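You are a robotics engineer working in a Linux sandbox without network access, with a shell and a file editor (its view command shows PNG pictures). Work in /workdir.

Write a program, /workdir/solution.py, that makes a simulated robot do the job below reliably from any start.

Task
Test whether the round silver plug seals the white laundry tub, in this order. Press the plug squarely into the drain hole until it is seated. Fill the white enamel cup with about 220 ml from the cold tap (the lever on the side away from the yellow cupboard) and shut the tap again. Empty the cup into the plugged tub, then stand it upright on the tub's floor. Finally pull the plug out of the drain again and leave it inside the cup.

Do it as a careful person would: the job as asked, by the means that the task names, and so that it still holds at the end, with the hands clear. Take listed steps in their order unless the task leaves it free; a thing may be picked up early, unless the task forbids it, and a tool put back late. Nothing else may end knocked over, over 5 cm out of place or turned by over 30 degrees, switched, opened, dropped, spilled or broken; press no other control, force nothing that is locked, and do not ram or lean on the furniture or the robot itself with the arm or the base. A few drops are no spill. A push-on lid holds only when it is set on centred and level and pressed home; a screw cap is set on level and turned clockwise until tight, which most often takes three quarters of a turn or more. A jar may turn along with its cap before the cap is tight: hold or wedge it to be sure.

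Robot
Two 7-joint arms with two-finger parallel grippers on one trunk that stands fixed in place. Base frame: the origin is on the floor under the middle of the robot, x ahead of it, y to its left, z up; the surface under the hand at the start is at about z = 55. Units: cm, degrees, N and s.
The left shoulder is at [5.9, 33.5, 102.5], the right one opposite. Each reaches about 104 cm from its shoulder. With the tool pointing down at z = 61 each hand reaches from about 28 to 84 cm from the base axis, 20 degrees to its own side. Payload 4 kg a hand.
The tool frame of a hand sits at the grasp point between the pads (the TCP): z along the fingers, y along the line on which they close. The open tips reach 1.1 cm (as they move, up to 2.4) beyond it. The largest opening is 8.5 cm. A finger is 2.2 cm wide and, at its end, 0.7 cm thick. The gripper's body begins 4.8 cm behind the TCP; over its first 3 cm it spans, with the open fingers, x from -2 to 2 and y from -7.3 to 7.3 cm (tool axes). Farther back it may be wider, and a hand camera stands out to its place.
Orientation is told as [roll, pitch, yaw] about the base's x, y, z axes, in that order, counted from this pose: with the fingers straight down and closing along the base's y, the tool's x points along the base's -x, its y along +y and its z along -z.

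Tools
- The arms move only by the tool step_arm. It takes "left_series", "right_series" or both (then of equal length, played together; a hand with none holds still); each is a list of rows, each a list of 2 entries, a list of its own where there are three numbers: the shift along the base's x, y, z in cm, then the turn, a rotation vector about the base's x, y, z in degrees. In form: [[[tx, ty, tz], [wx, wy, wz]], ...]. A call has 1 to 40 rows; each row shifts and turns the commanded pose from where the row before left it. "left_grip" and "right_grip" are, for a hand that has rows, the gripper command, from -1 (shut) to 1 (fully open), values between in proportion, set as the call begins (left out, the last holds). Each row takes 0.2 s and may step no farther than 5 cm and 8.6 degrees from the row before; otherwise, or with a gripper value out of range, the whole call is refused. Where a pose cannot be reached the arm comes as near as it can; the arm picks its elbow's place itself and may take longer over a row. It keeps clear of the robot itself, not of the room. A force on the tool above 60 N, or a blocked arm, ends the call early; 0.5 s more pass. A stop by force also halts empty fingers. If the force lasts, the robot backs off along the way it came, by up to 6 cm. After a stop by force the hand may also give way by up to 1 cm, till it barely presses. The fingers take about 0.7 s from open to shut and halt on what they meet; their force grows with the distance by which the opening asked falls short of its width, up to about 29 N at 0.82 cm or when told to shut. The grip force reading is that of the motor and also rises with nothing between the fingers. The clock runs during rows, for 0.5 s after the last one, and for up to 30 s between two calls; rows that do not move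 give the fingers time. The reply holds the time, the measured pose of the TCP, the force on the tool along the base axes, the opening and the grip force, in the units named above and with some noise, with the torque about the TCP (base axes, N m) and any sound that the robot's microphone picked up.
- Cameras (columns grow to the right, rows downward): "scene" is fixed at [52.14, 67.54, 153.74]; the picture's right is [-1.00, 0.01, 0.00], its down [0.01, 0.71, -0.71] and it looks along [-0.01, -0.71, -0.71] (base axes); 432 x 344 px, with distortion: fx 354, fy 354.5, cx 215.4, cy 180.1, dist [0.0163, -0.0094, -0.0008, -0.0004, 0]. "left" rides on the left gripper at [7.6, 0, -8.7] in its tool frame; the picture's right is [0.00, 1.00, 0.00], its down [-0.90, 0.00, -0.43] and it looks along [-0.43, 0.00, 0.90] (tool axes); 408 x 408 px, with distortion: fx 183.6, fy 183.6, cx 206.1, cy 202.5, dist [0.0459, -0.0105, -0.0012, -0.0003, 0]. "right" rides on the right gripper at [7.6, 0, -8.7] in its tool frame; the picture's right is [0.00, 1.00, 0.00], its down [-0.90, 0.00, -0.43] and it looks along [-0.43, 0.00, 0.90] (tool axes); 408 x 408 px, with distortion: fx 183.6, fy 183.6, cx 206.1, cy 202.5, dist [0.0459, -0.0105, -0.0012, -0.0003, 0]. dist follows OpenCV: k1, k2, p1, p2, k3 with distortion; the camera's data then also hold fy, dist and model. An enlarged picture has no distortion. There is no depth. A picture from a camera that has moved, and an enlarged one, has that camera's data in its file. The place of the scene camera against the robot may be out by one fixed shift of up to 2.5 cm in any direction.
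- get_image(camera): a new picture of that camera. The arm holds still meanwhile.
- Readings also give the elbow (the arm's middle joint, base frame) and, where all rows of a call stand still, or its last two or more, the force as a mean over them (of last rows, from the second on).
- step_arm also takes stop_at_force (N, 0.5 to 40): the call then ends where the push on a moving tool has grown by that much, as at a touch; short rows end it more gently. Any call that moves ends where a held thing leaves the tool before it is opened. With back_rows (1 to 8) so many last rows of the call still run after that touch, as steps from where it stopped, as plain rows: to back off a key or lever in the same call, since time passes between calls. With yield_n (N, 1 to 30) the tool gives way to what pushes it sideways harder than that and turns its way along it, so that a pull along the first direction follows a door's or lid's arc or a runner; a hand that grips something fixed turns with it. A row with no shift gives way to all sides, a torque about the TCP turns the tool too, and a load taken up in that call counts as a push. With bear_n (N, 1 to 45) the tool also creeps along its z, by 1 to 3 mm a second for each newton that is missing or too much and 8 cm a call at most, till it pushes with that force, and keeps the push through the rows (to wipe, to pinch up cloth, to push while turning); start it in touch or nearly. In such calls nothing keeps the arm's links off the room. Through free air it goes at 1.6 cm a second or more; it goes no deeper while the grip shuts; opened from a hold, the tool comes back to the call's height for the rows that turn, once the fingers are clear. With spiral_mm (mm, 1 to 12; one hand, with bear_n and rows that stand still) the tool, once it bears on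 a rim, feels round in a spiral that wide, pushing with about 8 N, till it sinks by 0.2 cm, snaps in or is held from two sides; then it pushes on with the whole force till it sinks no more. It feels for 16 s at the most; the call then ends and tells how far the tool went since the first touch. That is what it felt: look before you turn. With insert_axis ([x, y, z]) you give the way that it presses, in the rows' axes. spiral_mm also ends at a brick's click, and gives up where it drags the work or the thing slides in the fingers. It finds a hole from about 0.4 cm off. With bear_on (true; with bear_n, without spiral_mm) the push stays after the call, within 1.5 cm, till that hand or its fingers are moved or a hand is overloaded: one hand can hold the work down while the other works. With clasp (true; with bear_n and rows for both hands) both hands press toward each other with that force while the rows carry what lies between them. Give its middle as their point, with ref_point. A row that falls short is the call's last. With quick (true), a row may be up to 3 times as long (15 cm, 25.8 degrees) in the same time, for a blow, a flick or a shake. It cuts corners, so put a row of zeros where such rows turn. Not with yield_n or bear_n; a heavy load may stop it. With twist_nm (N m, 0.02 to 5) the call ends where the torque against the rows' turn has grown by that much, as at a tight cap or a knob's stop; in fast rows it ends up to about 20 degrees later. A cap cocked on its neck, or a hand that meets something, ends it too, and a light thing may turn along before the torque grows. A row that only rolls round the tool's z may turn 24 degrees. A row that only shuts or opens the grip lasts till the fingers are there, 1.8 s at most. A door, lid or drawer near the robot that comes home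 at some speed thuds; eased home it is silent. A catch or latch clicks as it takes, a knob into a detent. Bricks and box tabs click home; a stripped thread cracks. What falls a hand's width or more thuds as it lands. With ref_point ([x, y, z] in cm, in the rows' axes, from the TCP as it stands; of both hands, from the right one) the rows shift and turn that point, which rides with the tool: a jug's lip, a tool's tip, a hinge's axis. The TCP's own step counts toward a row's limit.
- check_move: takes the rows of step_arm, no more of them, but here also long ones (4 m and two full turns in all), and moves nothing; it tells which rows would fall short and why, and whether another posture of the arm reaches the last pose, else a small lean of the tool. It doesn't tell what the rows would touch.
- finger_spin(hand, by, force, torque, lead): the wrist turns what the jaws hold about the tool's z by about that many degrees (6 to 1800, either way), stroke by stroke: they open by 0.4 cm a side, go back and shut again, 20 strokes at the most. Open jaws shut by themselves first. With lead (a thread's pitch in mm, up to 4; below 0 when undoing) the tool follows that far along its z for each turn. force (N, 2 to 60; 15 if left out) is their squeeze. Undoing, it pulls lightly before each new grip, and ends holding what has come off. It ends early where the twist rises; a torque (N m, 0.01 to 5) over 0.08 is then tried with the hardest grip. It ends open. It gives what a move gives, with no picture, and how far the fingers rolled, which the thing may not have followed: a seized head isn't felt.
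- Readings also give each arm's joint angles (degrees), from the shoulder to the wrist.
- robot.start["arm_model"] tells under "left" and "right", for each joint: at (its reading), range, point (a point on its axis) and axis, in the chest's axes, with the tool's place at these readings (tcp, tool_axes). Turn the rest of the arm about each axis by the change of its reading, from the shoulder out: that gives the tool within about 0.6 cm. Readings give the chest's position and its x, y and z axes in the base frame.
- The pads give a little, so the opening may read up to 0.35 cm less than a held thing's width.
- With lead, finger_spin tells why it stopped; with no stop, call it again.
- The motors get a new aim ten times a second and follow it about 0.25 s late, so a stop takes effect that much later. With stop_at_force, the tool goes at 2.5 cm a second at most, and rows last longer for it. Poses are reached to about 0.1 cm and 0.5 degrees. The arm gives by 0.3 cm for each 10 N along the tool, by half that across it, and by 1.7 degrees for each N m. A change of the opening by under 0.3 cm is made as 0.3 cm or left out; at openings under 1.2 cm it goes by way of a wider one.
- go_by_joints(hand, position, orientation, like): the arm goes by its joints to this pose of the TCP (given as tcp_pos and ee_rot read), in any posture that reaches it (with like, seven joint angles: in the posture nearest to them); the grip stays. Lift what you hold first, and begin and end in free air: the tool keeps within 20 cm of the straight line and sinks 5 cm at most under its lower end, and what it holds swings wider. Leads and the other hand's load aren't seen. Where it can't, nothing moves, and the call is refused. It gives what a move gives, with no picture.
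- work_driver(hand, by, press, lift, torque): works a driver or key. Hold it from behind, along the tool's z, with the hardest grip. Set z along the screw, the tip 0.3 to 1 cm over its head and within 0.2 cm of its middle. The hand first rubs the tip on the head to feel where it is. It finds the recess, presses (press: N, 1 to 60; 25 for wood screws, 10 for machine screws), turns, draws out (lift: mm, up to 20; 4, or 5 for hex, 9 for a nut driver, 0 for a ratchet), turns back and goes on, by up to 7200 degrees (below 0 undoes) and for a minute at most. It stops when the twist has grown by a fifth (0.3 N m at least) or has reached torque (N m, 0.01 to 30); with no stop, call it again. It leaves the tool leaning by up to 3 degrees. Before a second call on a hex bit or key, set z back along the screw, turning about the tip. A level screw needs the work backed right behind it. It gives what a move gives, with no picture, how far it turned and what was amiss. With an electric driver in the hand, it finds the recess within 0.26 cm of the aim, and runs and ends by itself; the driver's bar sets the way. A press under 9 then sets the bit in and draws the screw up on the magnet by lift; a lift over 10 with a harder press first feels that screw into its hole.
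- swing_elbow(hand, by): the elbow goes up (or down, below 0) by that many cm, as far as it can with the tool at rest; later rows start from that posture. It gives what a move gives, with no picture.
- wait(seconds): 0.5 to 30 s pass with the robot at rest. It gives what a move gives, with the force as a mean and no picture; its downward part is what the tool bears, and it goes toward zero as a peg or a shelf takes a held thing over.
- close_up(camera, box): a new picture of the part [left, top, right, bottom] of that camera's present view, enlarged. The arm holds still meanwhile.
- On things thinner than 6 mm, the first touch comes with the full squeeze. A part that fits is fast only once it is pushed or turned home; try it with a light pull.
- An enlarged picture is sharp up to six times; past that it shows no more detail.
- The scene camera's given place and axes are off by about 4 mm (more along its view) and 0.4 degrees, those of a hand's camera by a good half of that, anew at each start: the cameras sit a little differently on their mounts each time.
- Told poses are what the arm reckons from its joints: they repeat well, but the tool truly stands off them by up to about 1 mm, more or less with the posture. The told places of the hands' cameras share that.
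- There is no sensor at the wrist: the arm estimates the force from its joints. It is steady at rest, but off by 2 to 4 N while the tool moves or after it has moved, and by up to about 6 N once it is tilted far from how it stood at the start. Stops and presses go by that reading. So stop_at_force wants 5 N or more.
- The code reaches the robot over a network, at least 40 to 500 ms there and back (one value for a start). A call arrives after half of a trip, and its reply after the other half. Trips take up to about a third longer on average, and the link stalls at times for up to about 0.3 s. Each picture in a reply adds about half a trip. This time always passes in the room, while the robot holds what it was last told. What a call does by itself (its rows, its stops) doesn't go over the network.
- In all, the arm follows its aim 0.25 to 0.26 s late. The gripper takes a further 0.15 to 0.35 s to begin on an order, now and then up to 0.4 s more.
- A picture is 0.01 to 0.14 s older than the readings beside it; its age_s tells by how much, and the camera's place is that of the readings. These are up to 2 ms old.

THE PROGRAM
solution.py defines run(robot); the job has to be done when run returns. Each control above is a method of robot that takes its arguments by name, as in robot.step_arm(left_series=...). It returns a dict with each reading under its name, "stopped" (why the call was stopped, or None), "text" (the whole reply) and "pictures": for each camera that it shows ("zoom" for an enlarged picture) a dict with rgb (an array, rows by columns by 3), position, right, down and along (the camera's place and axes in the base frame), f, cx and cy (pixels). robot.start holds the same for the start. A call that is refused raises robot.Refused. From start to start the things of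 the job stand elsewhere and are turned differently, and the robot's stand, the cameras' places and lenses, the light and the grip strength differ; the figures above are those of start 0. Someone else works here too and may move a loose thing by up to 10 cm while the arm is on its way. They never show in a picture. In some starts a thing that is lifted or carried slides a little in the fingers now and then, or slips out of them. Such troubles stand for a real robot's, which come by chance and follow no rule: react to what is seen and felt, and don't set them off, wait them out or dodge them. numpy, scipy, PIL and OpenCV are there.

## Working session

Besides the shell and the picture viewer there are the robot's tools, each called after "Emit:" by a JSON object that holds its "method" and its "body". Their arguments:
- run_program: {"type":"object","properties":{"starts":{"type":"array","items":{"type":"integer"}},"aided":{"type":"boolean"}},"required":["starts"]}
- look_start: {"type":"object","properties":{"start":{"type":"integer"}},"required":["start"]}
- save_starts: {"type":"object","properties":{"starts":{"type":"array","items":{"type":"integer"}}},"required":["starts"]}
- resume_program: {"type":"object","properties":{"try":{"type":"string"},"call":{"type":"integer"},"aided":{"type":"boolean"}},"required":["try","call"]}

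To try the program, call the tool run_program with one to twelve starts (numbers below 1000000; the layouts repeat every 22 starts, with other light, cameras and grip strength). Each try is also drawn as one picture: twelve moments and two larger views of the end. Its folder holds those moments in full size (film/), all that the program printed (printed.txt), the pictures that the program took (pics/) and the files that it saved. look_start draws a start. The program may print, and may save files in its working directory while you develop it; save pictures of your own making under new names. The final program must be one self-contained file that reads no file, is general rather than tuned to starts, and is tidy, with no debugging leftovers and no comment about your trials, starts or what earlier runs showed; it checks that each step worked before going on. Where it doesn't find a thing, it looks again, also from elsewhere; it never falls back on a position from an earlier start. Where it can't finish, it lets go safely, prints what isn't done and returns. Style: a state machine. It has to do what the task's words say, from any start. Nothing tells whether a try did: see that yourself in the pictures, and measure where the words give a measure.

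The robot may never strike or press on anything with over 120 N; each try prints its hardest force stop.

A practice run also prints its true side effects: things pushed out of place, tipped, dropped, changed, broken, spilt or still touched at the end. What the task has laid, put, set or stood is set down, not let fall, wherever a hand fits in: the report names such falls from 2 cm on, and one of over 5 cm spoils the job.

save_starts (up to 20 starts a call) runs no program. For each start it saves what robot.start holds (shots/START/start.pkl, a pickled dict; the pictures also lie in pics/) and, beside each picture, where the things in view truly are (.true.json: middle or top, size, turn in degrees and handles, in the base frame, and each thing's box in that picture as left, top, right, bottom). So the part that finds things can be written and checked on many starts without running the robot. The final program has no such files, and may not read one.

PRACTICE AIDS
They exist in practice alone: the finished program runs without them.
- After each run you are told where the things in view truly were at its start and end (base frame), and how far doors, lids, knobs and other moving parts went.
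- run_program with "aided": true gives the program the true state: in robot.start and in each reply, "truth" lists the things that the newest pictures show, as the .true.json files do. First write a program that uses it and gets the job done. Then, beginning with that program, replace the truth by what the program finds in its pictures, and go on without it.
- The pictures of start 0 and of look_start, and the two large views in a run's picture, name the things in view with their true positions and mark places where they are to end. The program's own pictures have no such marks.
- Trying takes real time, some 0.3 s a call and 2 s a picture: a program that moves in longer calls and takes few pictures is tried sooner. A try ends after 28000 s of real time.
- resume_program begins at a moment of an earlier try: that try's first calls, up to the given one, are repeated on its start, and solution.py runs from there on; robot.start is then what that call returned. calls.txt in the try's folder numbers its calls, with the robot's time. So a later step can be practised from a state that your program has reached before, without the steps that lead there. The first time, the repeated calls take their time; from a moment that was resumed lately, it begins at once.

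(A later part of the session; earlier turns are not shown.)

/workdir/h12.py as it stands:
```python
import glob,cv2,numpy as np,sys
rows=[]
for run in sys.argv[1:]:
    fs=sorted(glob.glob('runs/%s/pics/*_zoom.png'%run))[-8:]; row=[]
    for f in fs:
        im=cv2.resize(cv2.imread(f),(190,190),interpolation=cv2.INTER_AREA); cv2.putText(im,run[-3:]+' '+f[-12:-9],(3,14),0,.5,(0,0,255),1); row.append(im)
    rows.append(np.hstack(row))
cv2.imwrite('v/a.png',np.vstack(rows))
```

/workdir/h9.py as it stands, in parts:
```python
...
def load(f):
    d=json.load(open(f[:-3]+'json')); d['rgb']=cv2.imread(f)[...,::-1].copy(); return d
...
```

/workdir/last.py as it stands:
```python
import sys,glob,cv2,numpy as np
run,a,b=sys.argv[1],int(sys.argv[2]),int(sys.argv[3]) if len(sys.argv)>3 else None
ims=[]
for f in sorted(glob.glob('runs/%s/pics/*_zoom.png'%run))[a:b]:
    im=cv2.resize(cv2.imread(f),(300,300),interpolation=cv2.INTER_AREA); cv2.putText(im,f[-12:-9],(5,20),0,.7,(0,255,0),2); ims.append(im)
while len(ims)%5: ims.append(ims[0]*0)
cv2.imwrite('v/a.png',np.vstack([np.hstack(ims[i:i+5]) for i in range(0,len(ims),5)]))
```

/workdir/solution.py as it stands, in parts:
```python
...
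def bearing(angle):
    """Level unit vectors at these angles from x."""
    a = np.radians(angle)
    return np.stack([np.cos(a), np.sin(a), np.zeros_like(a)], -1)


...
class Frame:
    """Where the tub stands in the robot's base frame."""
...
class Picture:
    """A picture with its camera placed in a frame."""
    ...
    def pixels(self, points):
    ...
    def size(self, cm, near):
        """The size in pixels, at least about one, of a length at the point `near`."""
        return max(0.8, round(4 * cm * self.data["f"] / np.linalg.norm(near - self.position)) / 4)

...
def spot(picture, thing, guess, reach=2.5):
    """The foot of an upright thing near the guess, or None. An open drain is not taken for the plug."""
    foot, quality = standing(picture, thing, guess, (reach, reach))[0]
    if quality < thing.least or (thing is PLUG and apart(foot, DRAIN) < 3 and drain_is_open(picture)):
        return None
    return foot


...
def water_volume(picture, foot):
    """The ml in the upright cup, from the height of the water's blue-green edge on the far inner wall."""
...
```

View /workdir/runs/056_start271/film.png

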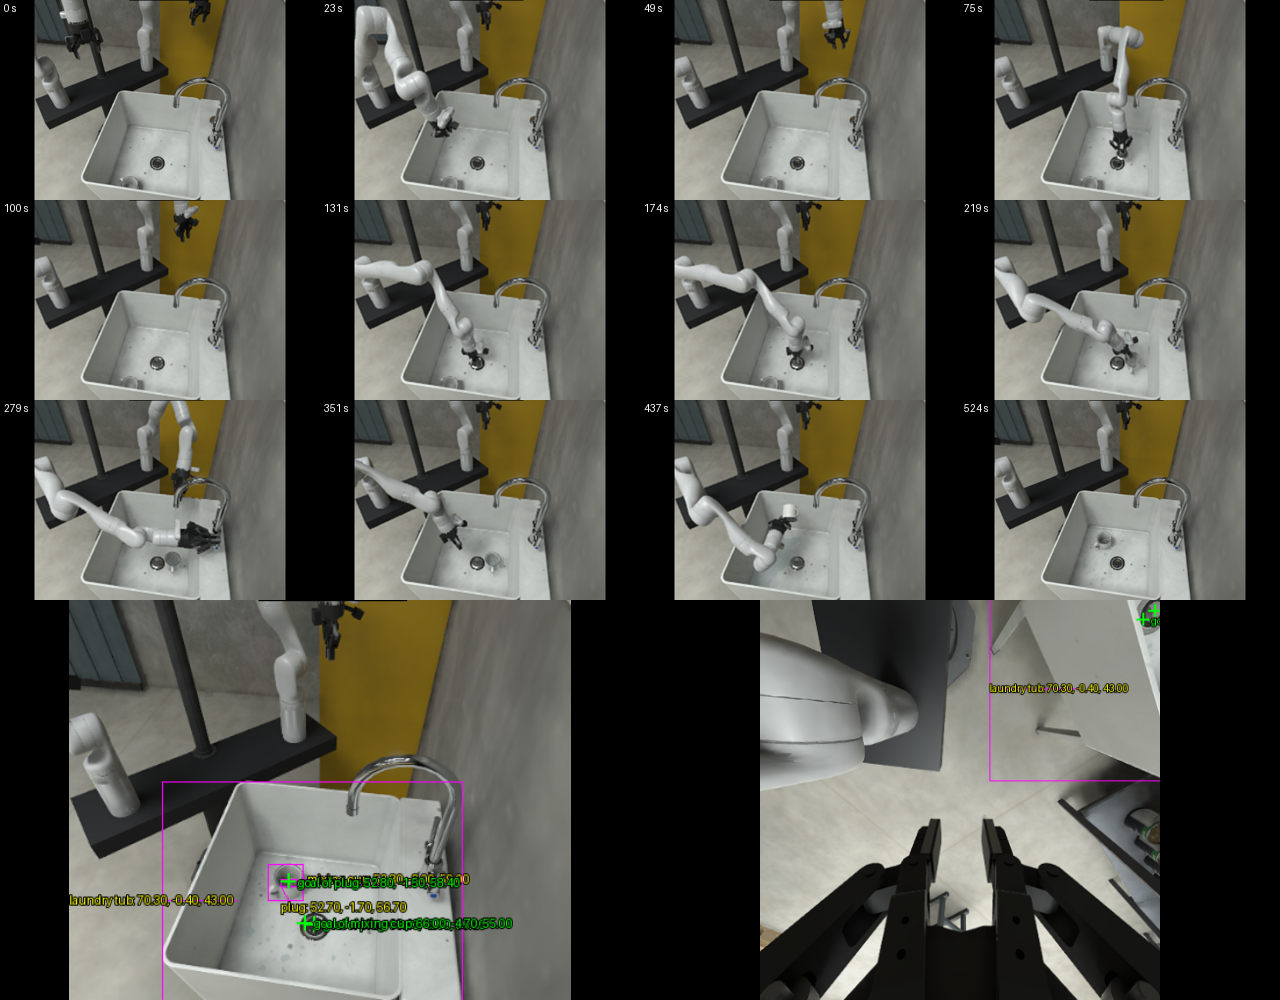

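View /workdir/v/a1.png

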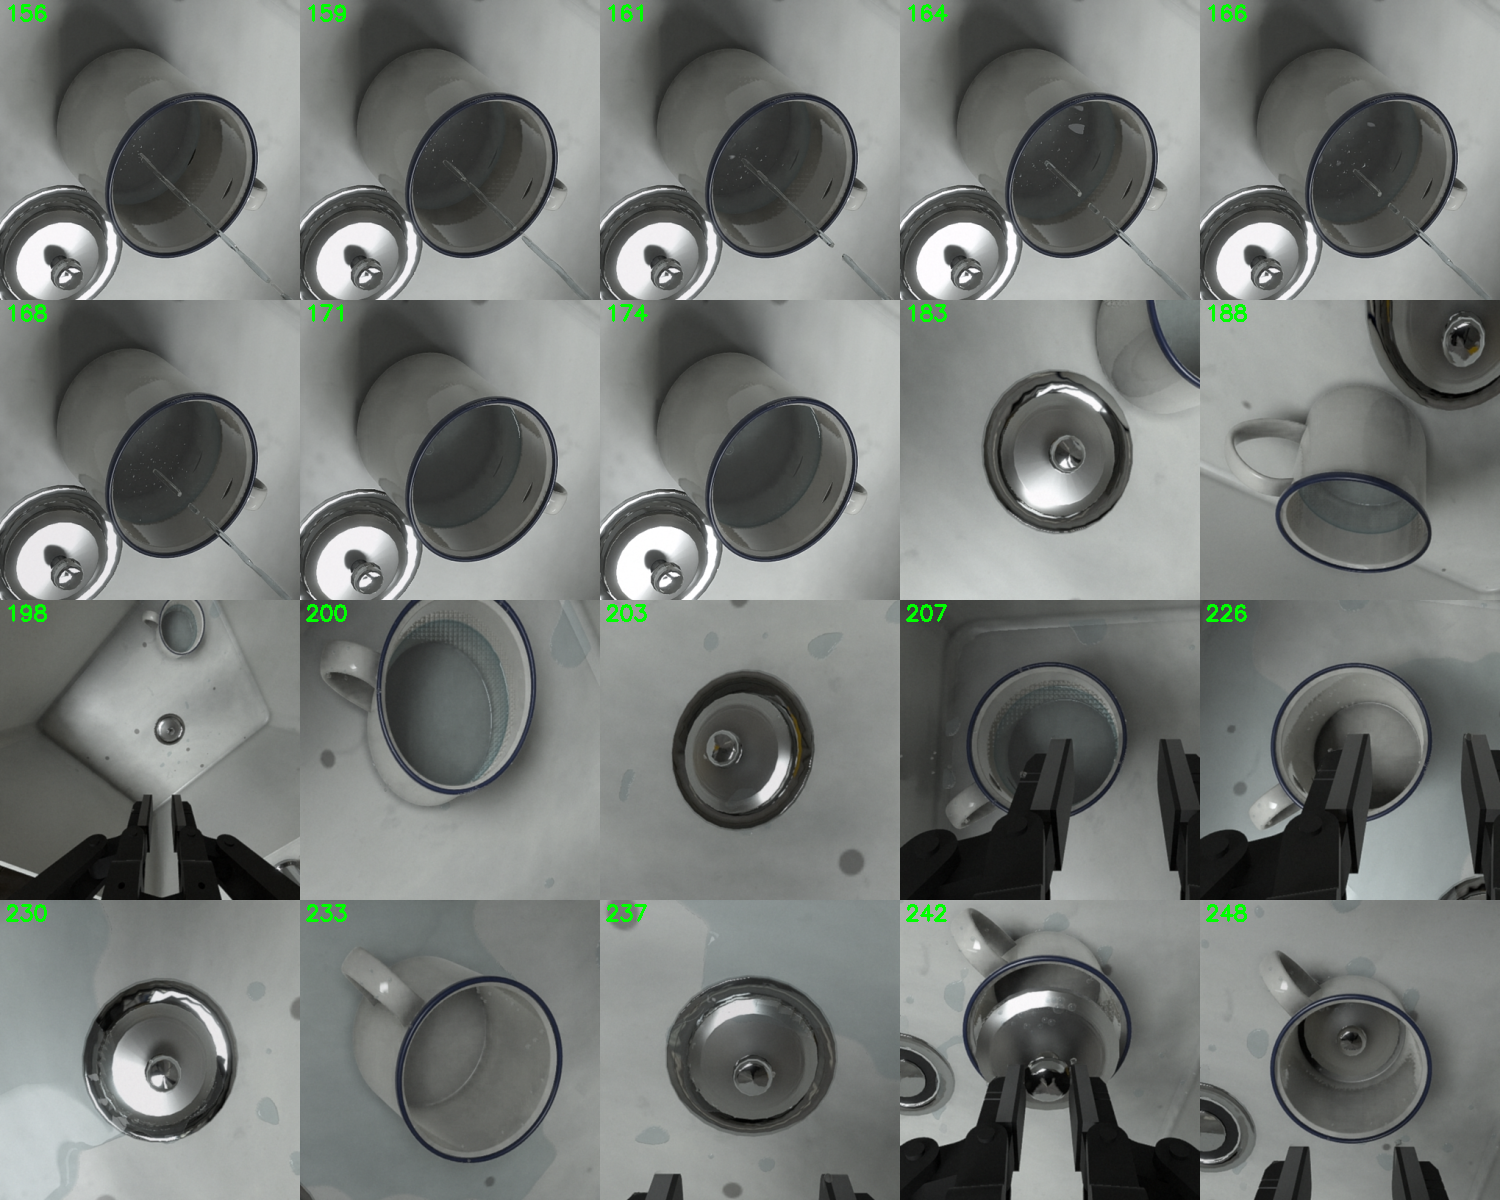

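View /workdir/v/a2.png

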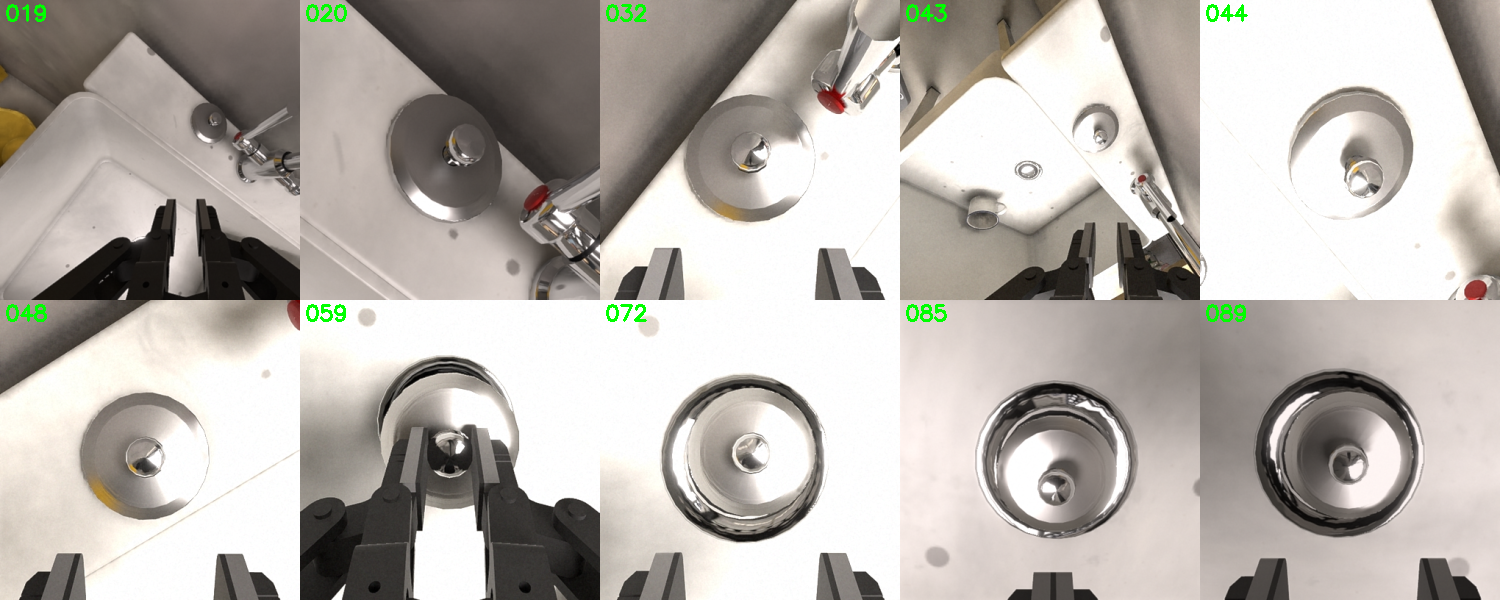

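View /workdir/v/a3.png

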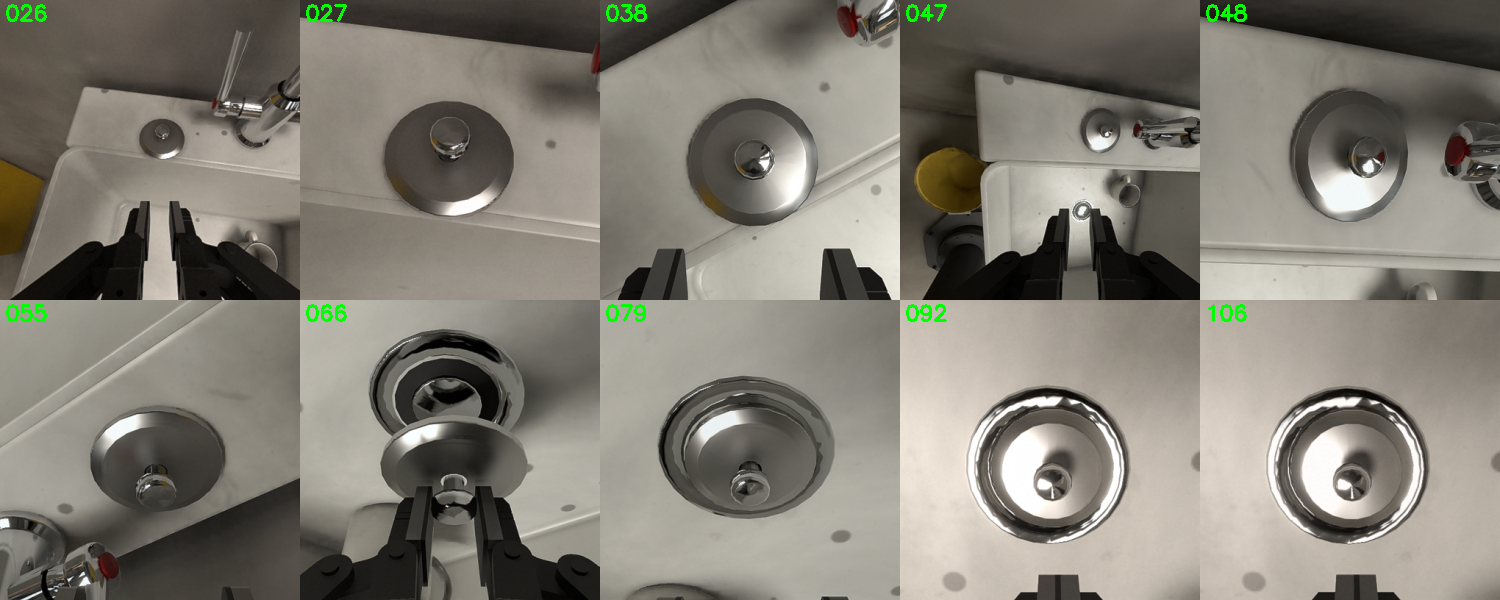

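View /workdir/v/a4.png

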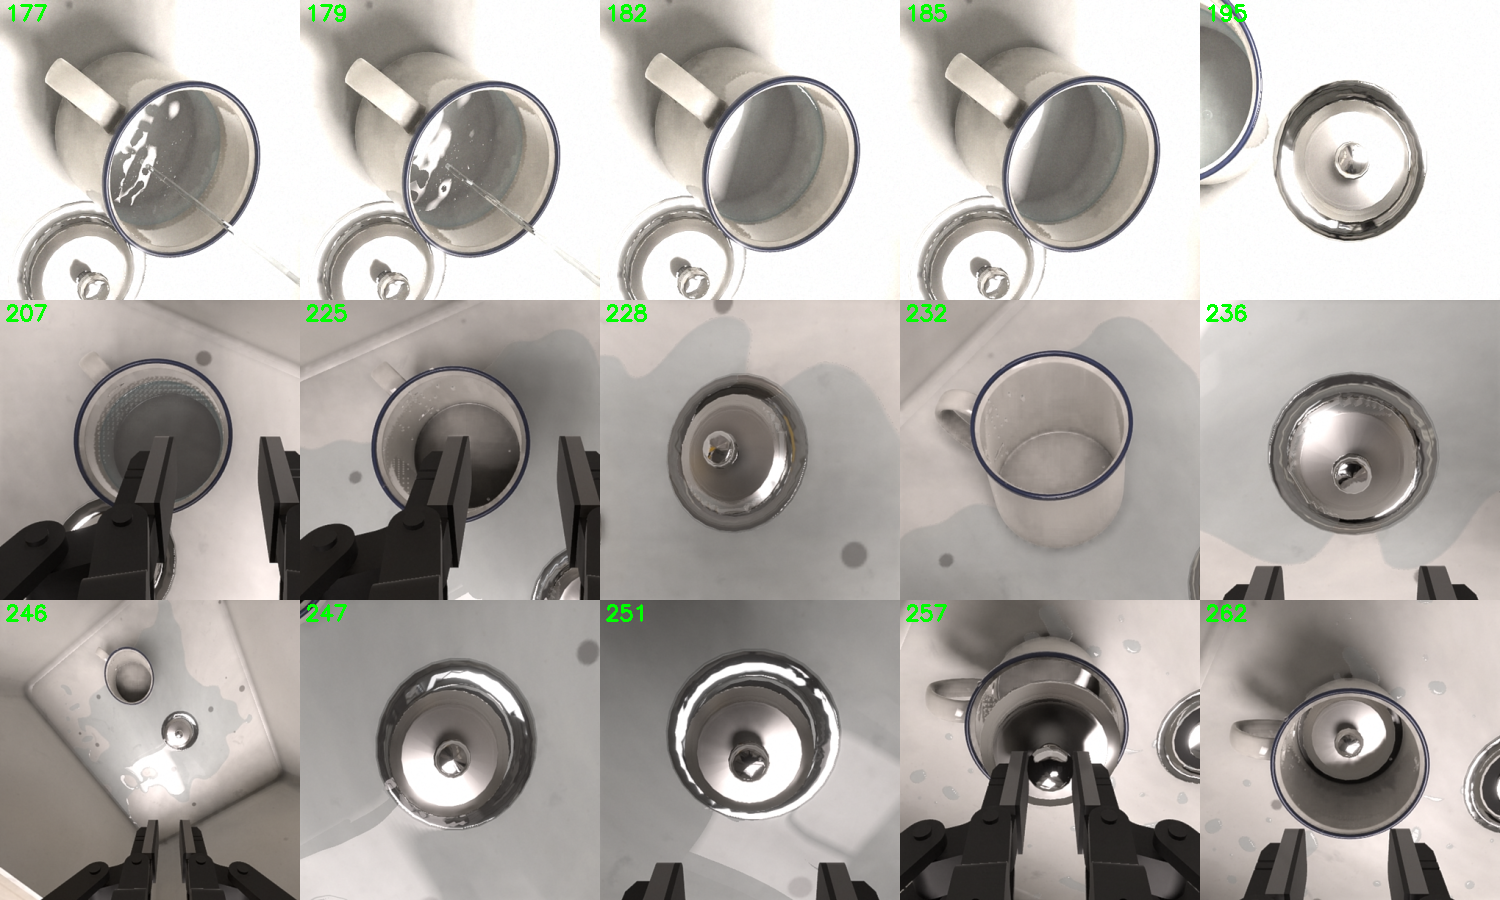

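```bash
cd /workdir && cat > h13.py <<'E'
import glob, json, cv2, numpy as np, solution as S
T={271:(68.1,-2.6,45),272:(64.6,-6.2,45),273:(64.6,-6.2,45),274:(71.6,-6.2,45),275:(64.6,-6.2,45),276:(64.6,-6.2,45),277:(61.3,0,0),278:(64.6,-6.2,45),279:(64.6,-6.2,45),280:(64.6,-6.2,45),281:(64.6,-6.2,45),282:(61.3,0,0)}
tiles=[]
for s,t in T.items():
    fs=sorted(glob.glob(f'runs/056_start{s}/pics/*_zoom.png'))
    ds=[json.load(open(f[:-4]+'.json')) for f in fs]
    pos=np.array([d['position'] for d in ds])
    same=np.r_[False,np.linalg.norm(np.diff(pos,axis=0),axis=1)<0.15]
    run=np.zeros(len(fs),int)
    for i in range(1,len(fs)): run[i]=(run[i-1]+1)*same[i]
    i=run.argmax(); d=dict(ds[i]); im=cv2.imread(fs[i]); d['rgb']=im[...,::-1]
    p=S.Picture(d,S.Frame(*t)); foot=S.spot(p,S.CUP,S.FILL_SPOT)
    v=S.water_volume(p,foot); print(s,fs[i][-12:],round(v))
    far=np.degrees(np.arctan2(*(foot-p.position)[1::-1]))
    k=2; big=cv2.resize(im,None,fx=k,fy=k,interpolation=cv2.INTER_CUBIC)
    big=np.clip((big.astype(float)-big.mean(2,keepdims=True))*2.5+255*(big.mean(2,keepdims=True)/255)**0.75,0,255).astype(np.uint8)
    for ml,c in ((220,(0,0,255)),(190,(0,200,255)),(250,(0,200,255))):
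        for q in p.pixels(foot+S.BORE_R*S.bearing(far+np.arange(-45,46,15.))+(S.CUP_BOTTOM+ml/np.pi/S.BORE_R**2)*S.UP):
            cv2.circle(big,tuple(int(round(x)) for x in (q+.5)*k-.5),3,c,-1)
    c=(p.pixels(foot+S.CUP_HEIGHT*S.UP)*k).astype(int); r=int(p.size(5,foot+8*S.UP)*k)
    big=cv2.copyMakeBorder(big,r,r,r,r,0); crop=cv2.resize(big[c[1]:c[1]+2*r,c[0]:c[0]+2*r],(380,380),interpolation=cv2.INTER_AREA)
    cv2.putText(crop,f'{s} {v:.0f}',(5,20),0,.7,(0,160,0),2); tiles.append(crop)
cv2.imwrite('v/levels.png',np.vstack([np.hstack(tiles[i:i+4]) for i in (0,4,8)]))
E
python3 h13.py && python3 h12.py $(for s in 272 273 274 275 277; do echo 056_start$s; done) && cp v/a.png v/a1.png && python3 h12.py $(for s in 278 279 280 281 282; do echo 056_start$s; done) && cp v/a.png v/a2.png; python3 last.py 056_start278 8 18; cp v/a.png v/a3.png; cmp solution.py runs/056_start282/solution.py && echo "solution.py is the file that ran"; grep -nE "open\(|pickle|json|truth|imwrite|savez|TODO" solution.py
```

```text
271 174_zoom.png 221
272 143_zoom.png 223
273 134_zoom.png 213
274 148_zoom.png 221
275 146_zoom.png 225
276 185_zoom.png 223
277 162_zoom.png 223
278 175_zoom.png 218
279 141_zoom.png 223
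280 143_zoom.png 218
281 165_zoom.png 221
282 145_zoom.png 218
solution.py is the file that ran
1020:def drain_is_open(picture):
1027:    if quality < thing.least or (thing is PLUG and apart(foot, DRAIN) < 3 and drain_is_open(picture)):
1038:    step, off_drain = 0.3 if reach[0] < 4 else 0.8, 2.5 * drain_is_open(picture)
```

View /workdir/v/levels.png

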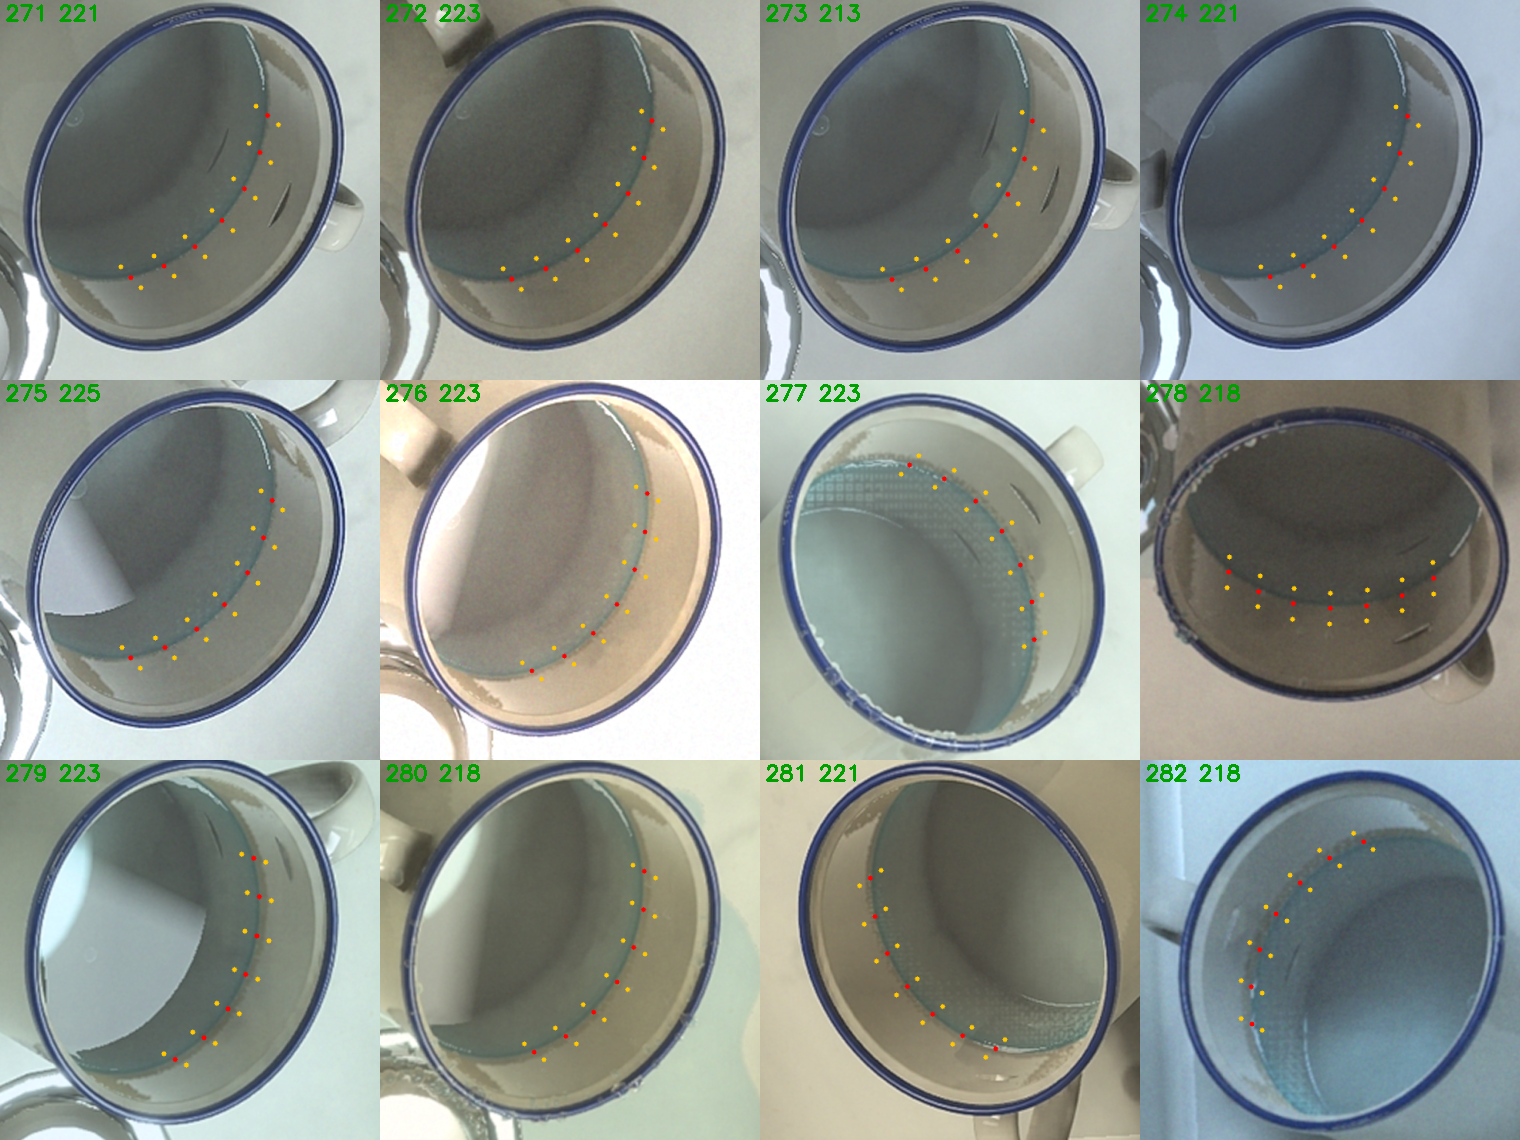

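View /workdir/v/a1.png

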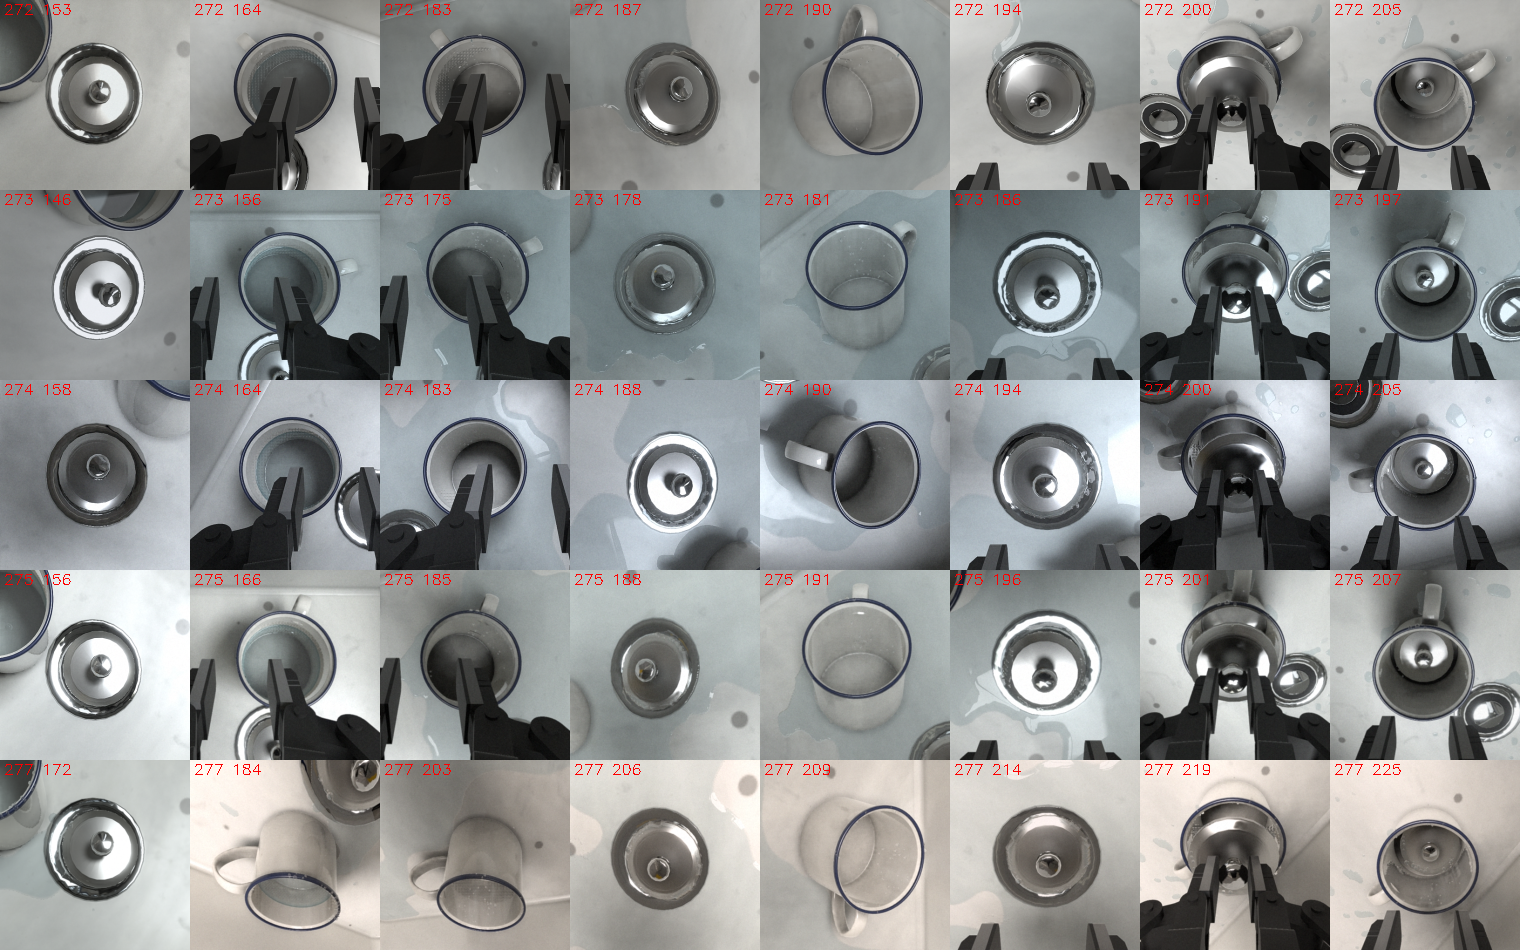

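View /workdir/v/a2.png

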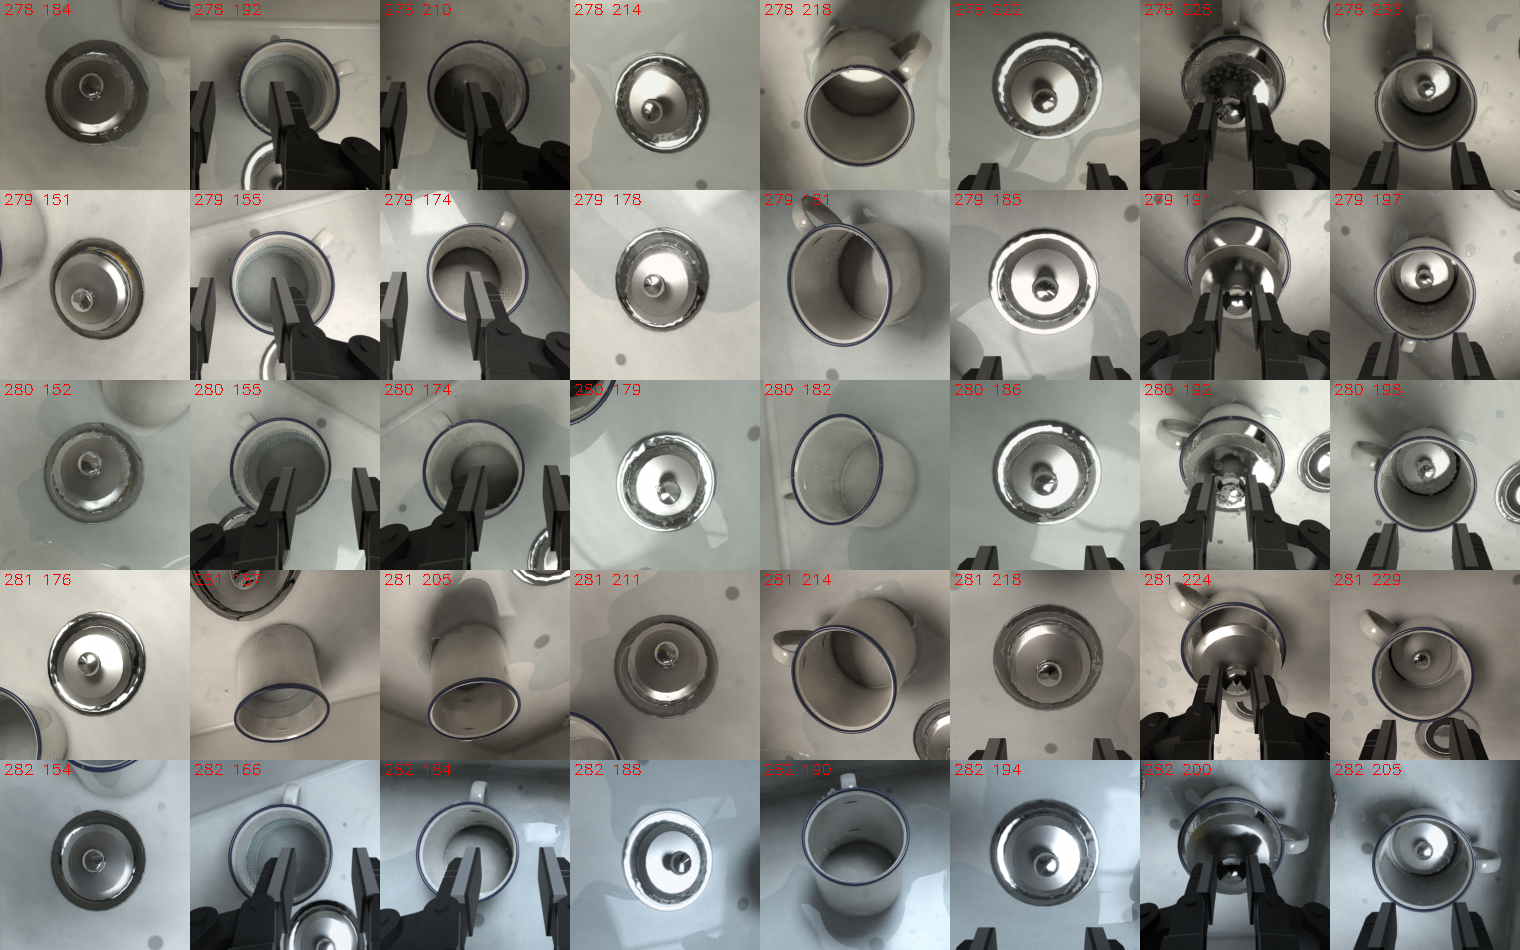

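View /workdir/v/a3.png

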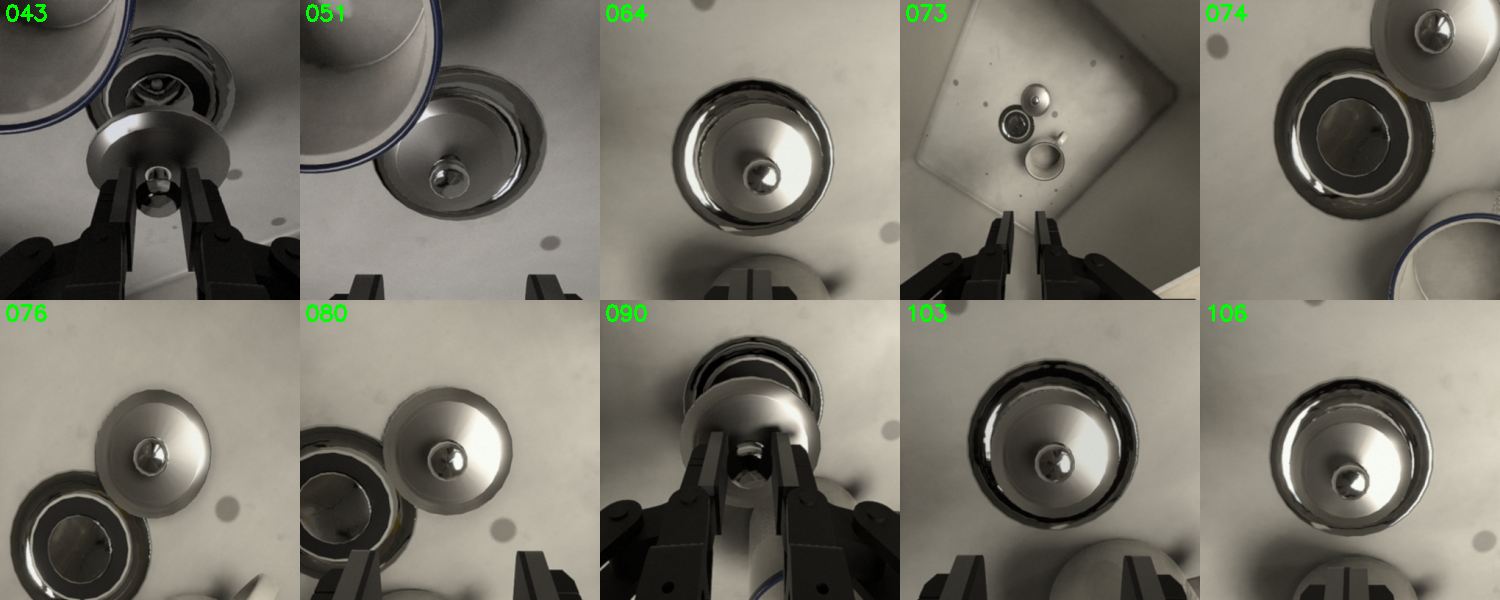

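```bash
cd /workdir && cat > h14.py <<'E'
import glob, json, cv2, numpy as np, sys
rows=[]
for run in sys.argv[1:]:
    fs=sorted(glob.glob(f'runs/{run}/pics/*_zoom.png'))
    pos=np.array([json.load(open(f[:-4]+'.json'))['position'] for f in fs])
    same=np.r_[False,np.linalg.norm(np.diff(pos,axis=0),axis=1)<0.15]
    r=np.zeros(len(fs),int)
    for i in range(1,len(fs)): r[i]=(r[i-1]+1)*same[i]
    i=r.argmax(); sel=fs[i-r[i]+1:i+2]
    if len(sel)>10: sel=sel[:7]+sel[-3:]
    t=[]
    for f in sel:
        im=cv2.resize(cv2.imread(f),(300,300),interpolation=cv2.INTER_AREA); cv2.putText(im,run[-3:]+' '+f[-12:-9],(5,20),0,.6,(0,255,0),2); t.append(im)
    while len(t)<10: t.append(t[0]*0)
    rows+=[np.hstack(t[:5]),np.hstack(t[5:])]
cv2.imwrite('v/a.png',np.vstack(rows))
E
python3 h14.py 056_start280 056_start278 && cp v/a.png v/a1.png && python3 h14.py 056_start277 055_start266 && cp v/a.png v/a2.png; sed -n 75,125p runs/056_start280/calls.txt | tr '\n' ';'
```

```text
75 150.8 s step_arm;76 151.6 s step_arm;77 154.3 s step_arm;78 154.4 s close_up;79 156.5 s step_arm;80 159.4 s go_by_joints;81 161.8 s go_by_joints;82 163.7 s go_by_joints;83 165.7 s go_by_joints;84 167.9 s step_arm;85 170.2 s go_by_joints;86 172.6 s go_by_joints;87 176.6 s step_arm;88 178.3 s step_arm;89 178.4 s close_up;90 183.1 s wait;91 183.2 s close_up;92 184.4 s step_arm;93 192.0 s wait;94 192.1 s close_up;95 200.8 s wait;96 200.8 s close_up;97 209.6 s wait;98 209.7 s close_up;99 218.4 s wait;100 218.5 s close_up;101 227.2 s wait;102 227.3 s close_up;103 235.9 s wait;104 236.0 s close_up;105 238.9 s wait;106 238.9 s close_up;107 242.4 s wait;108 242.5 s close_up;109 243.8 s step_arm;110 246.7 s step_arm;111 246.8 s close_up;112 251.5 s wait;113 251.6 s close_up;114 254.2 s step_arm;115 256.6 s step_arm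;116 259.4 s go_by_joints;117 261.6 s go_by_joints;118 263.4 s step_arm;119 265.1 s go_by_joints;120 267.8 s go_by_joints;121 267.9 s close_up;122 273.4 s step_arm;123 275.5 s go_by_joints;124 275.7 s close_up;125 280.3 s step_arm;
```

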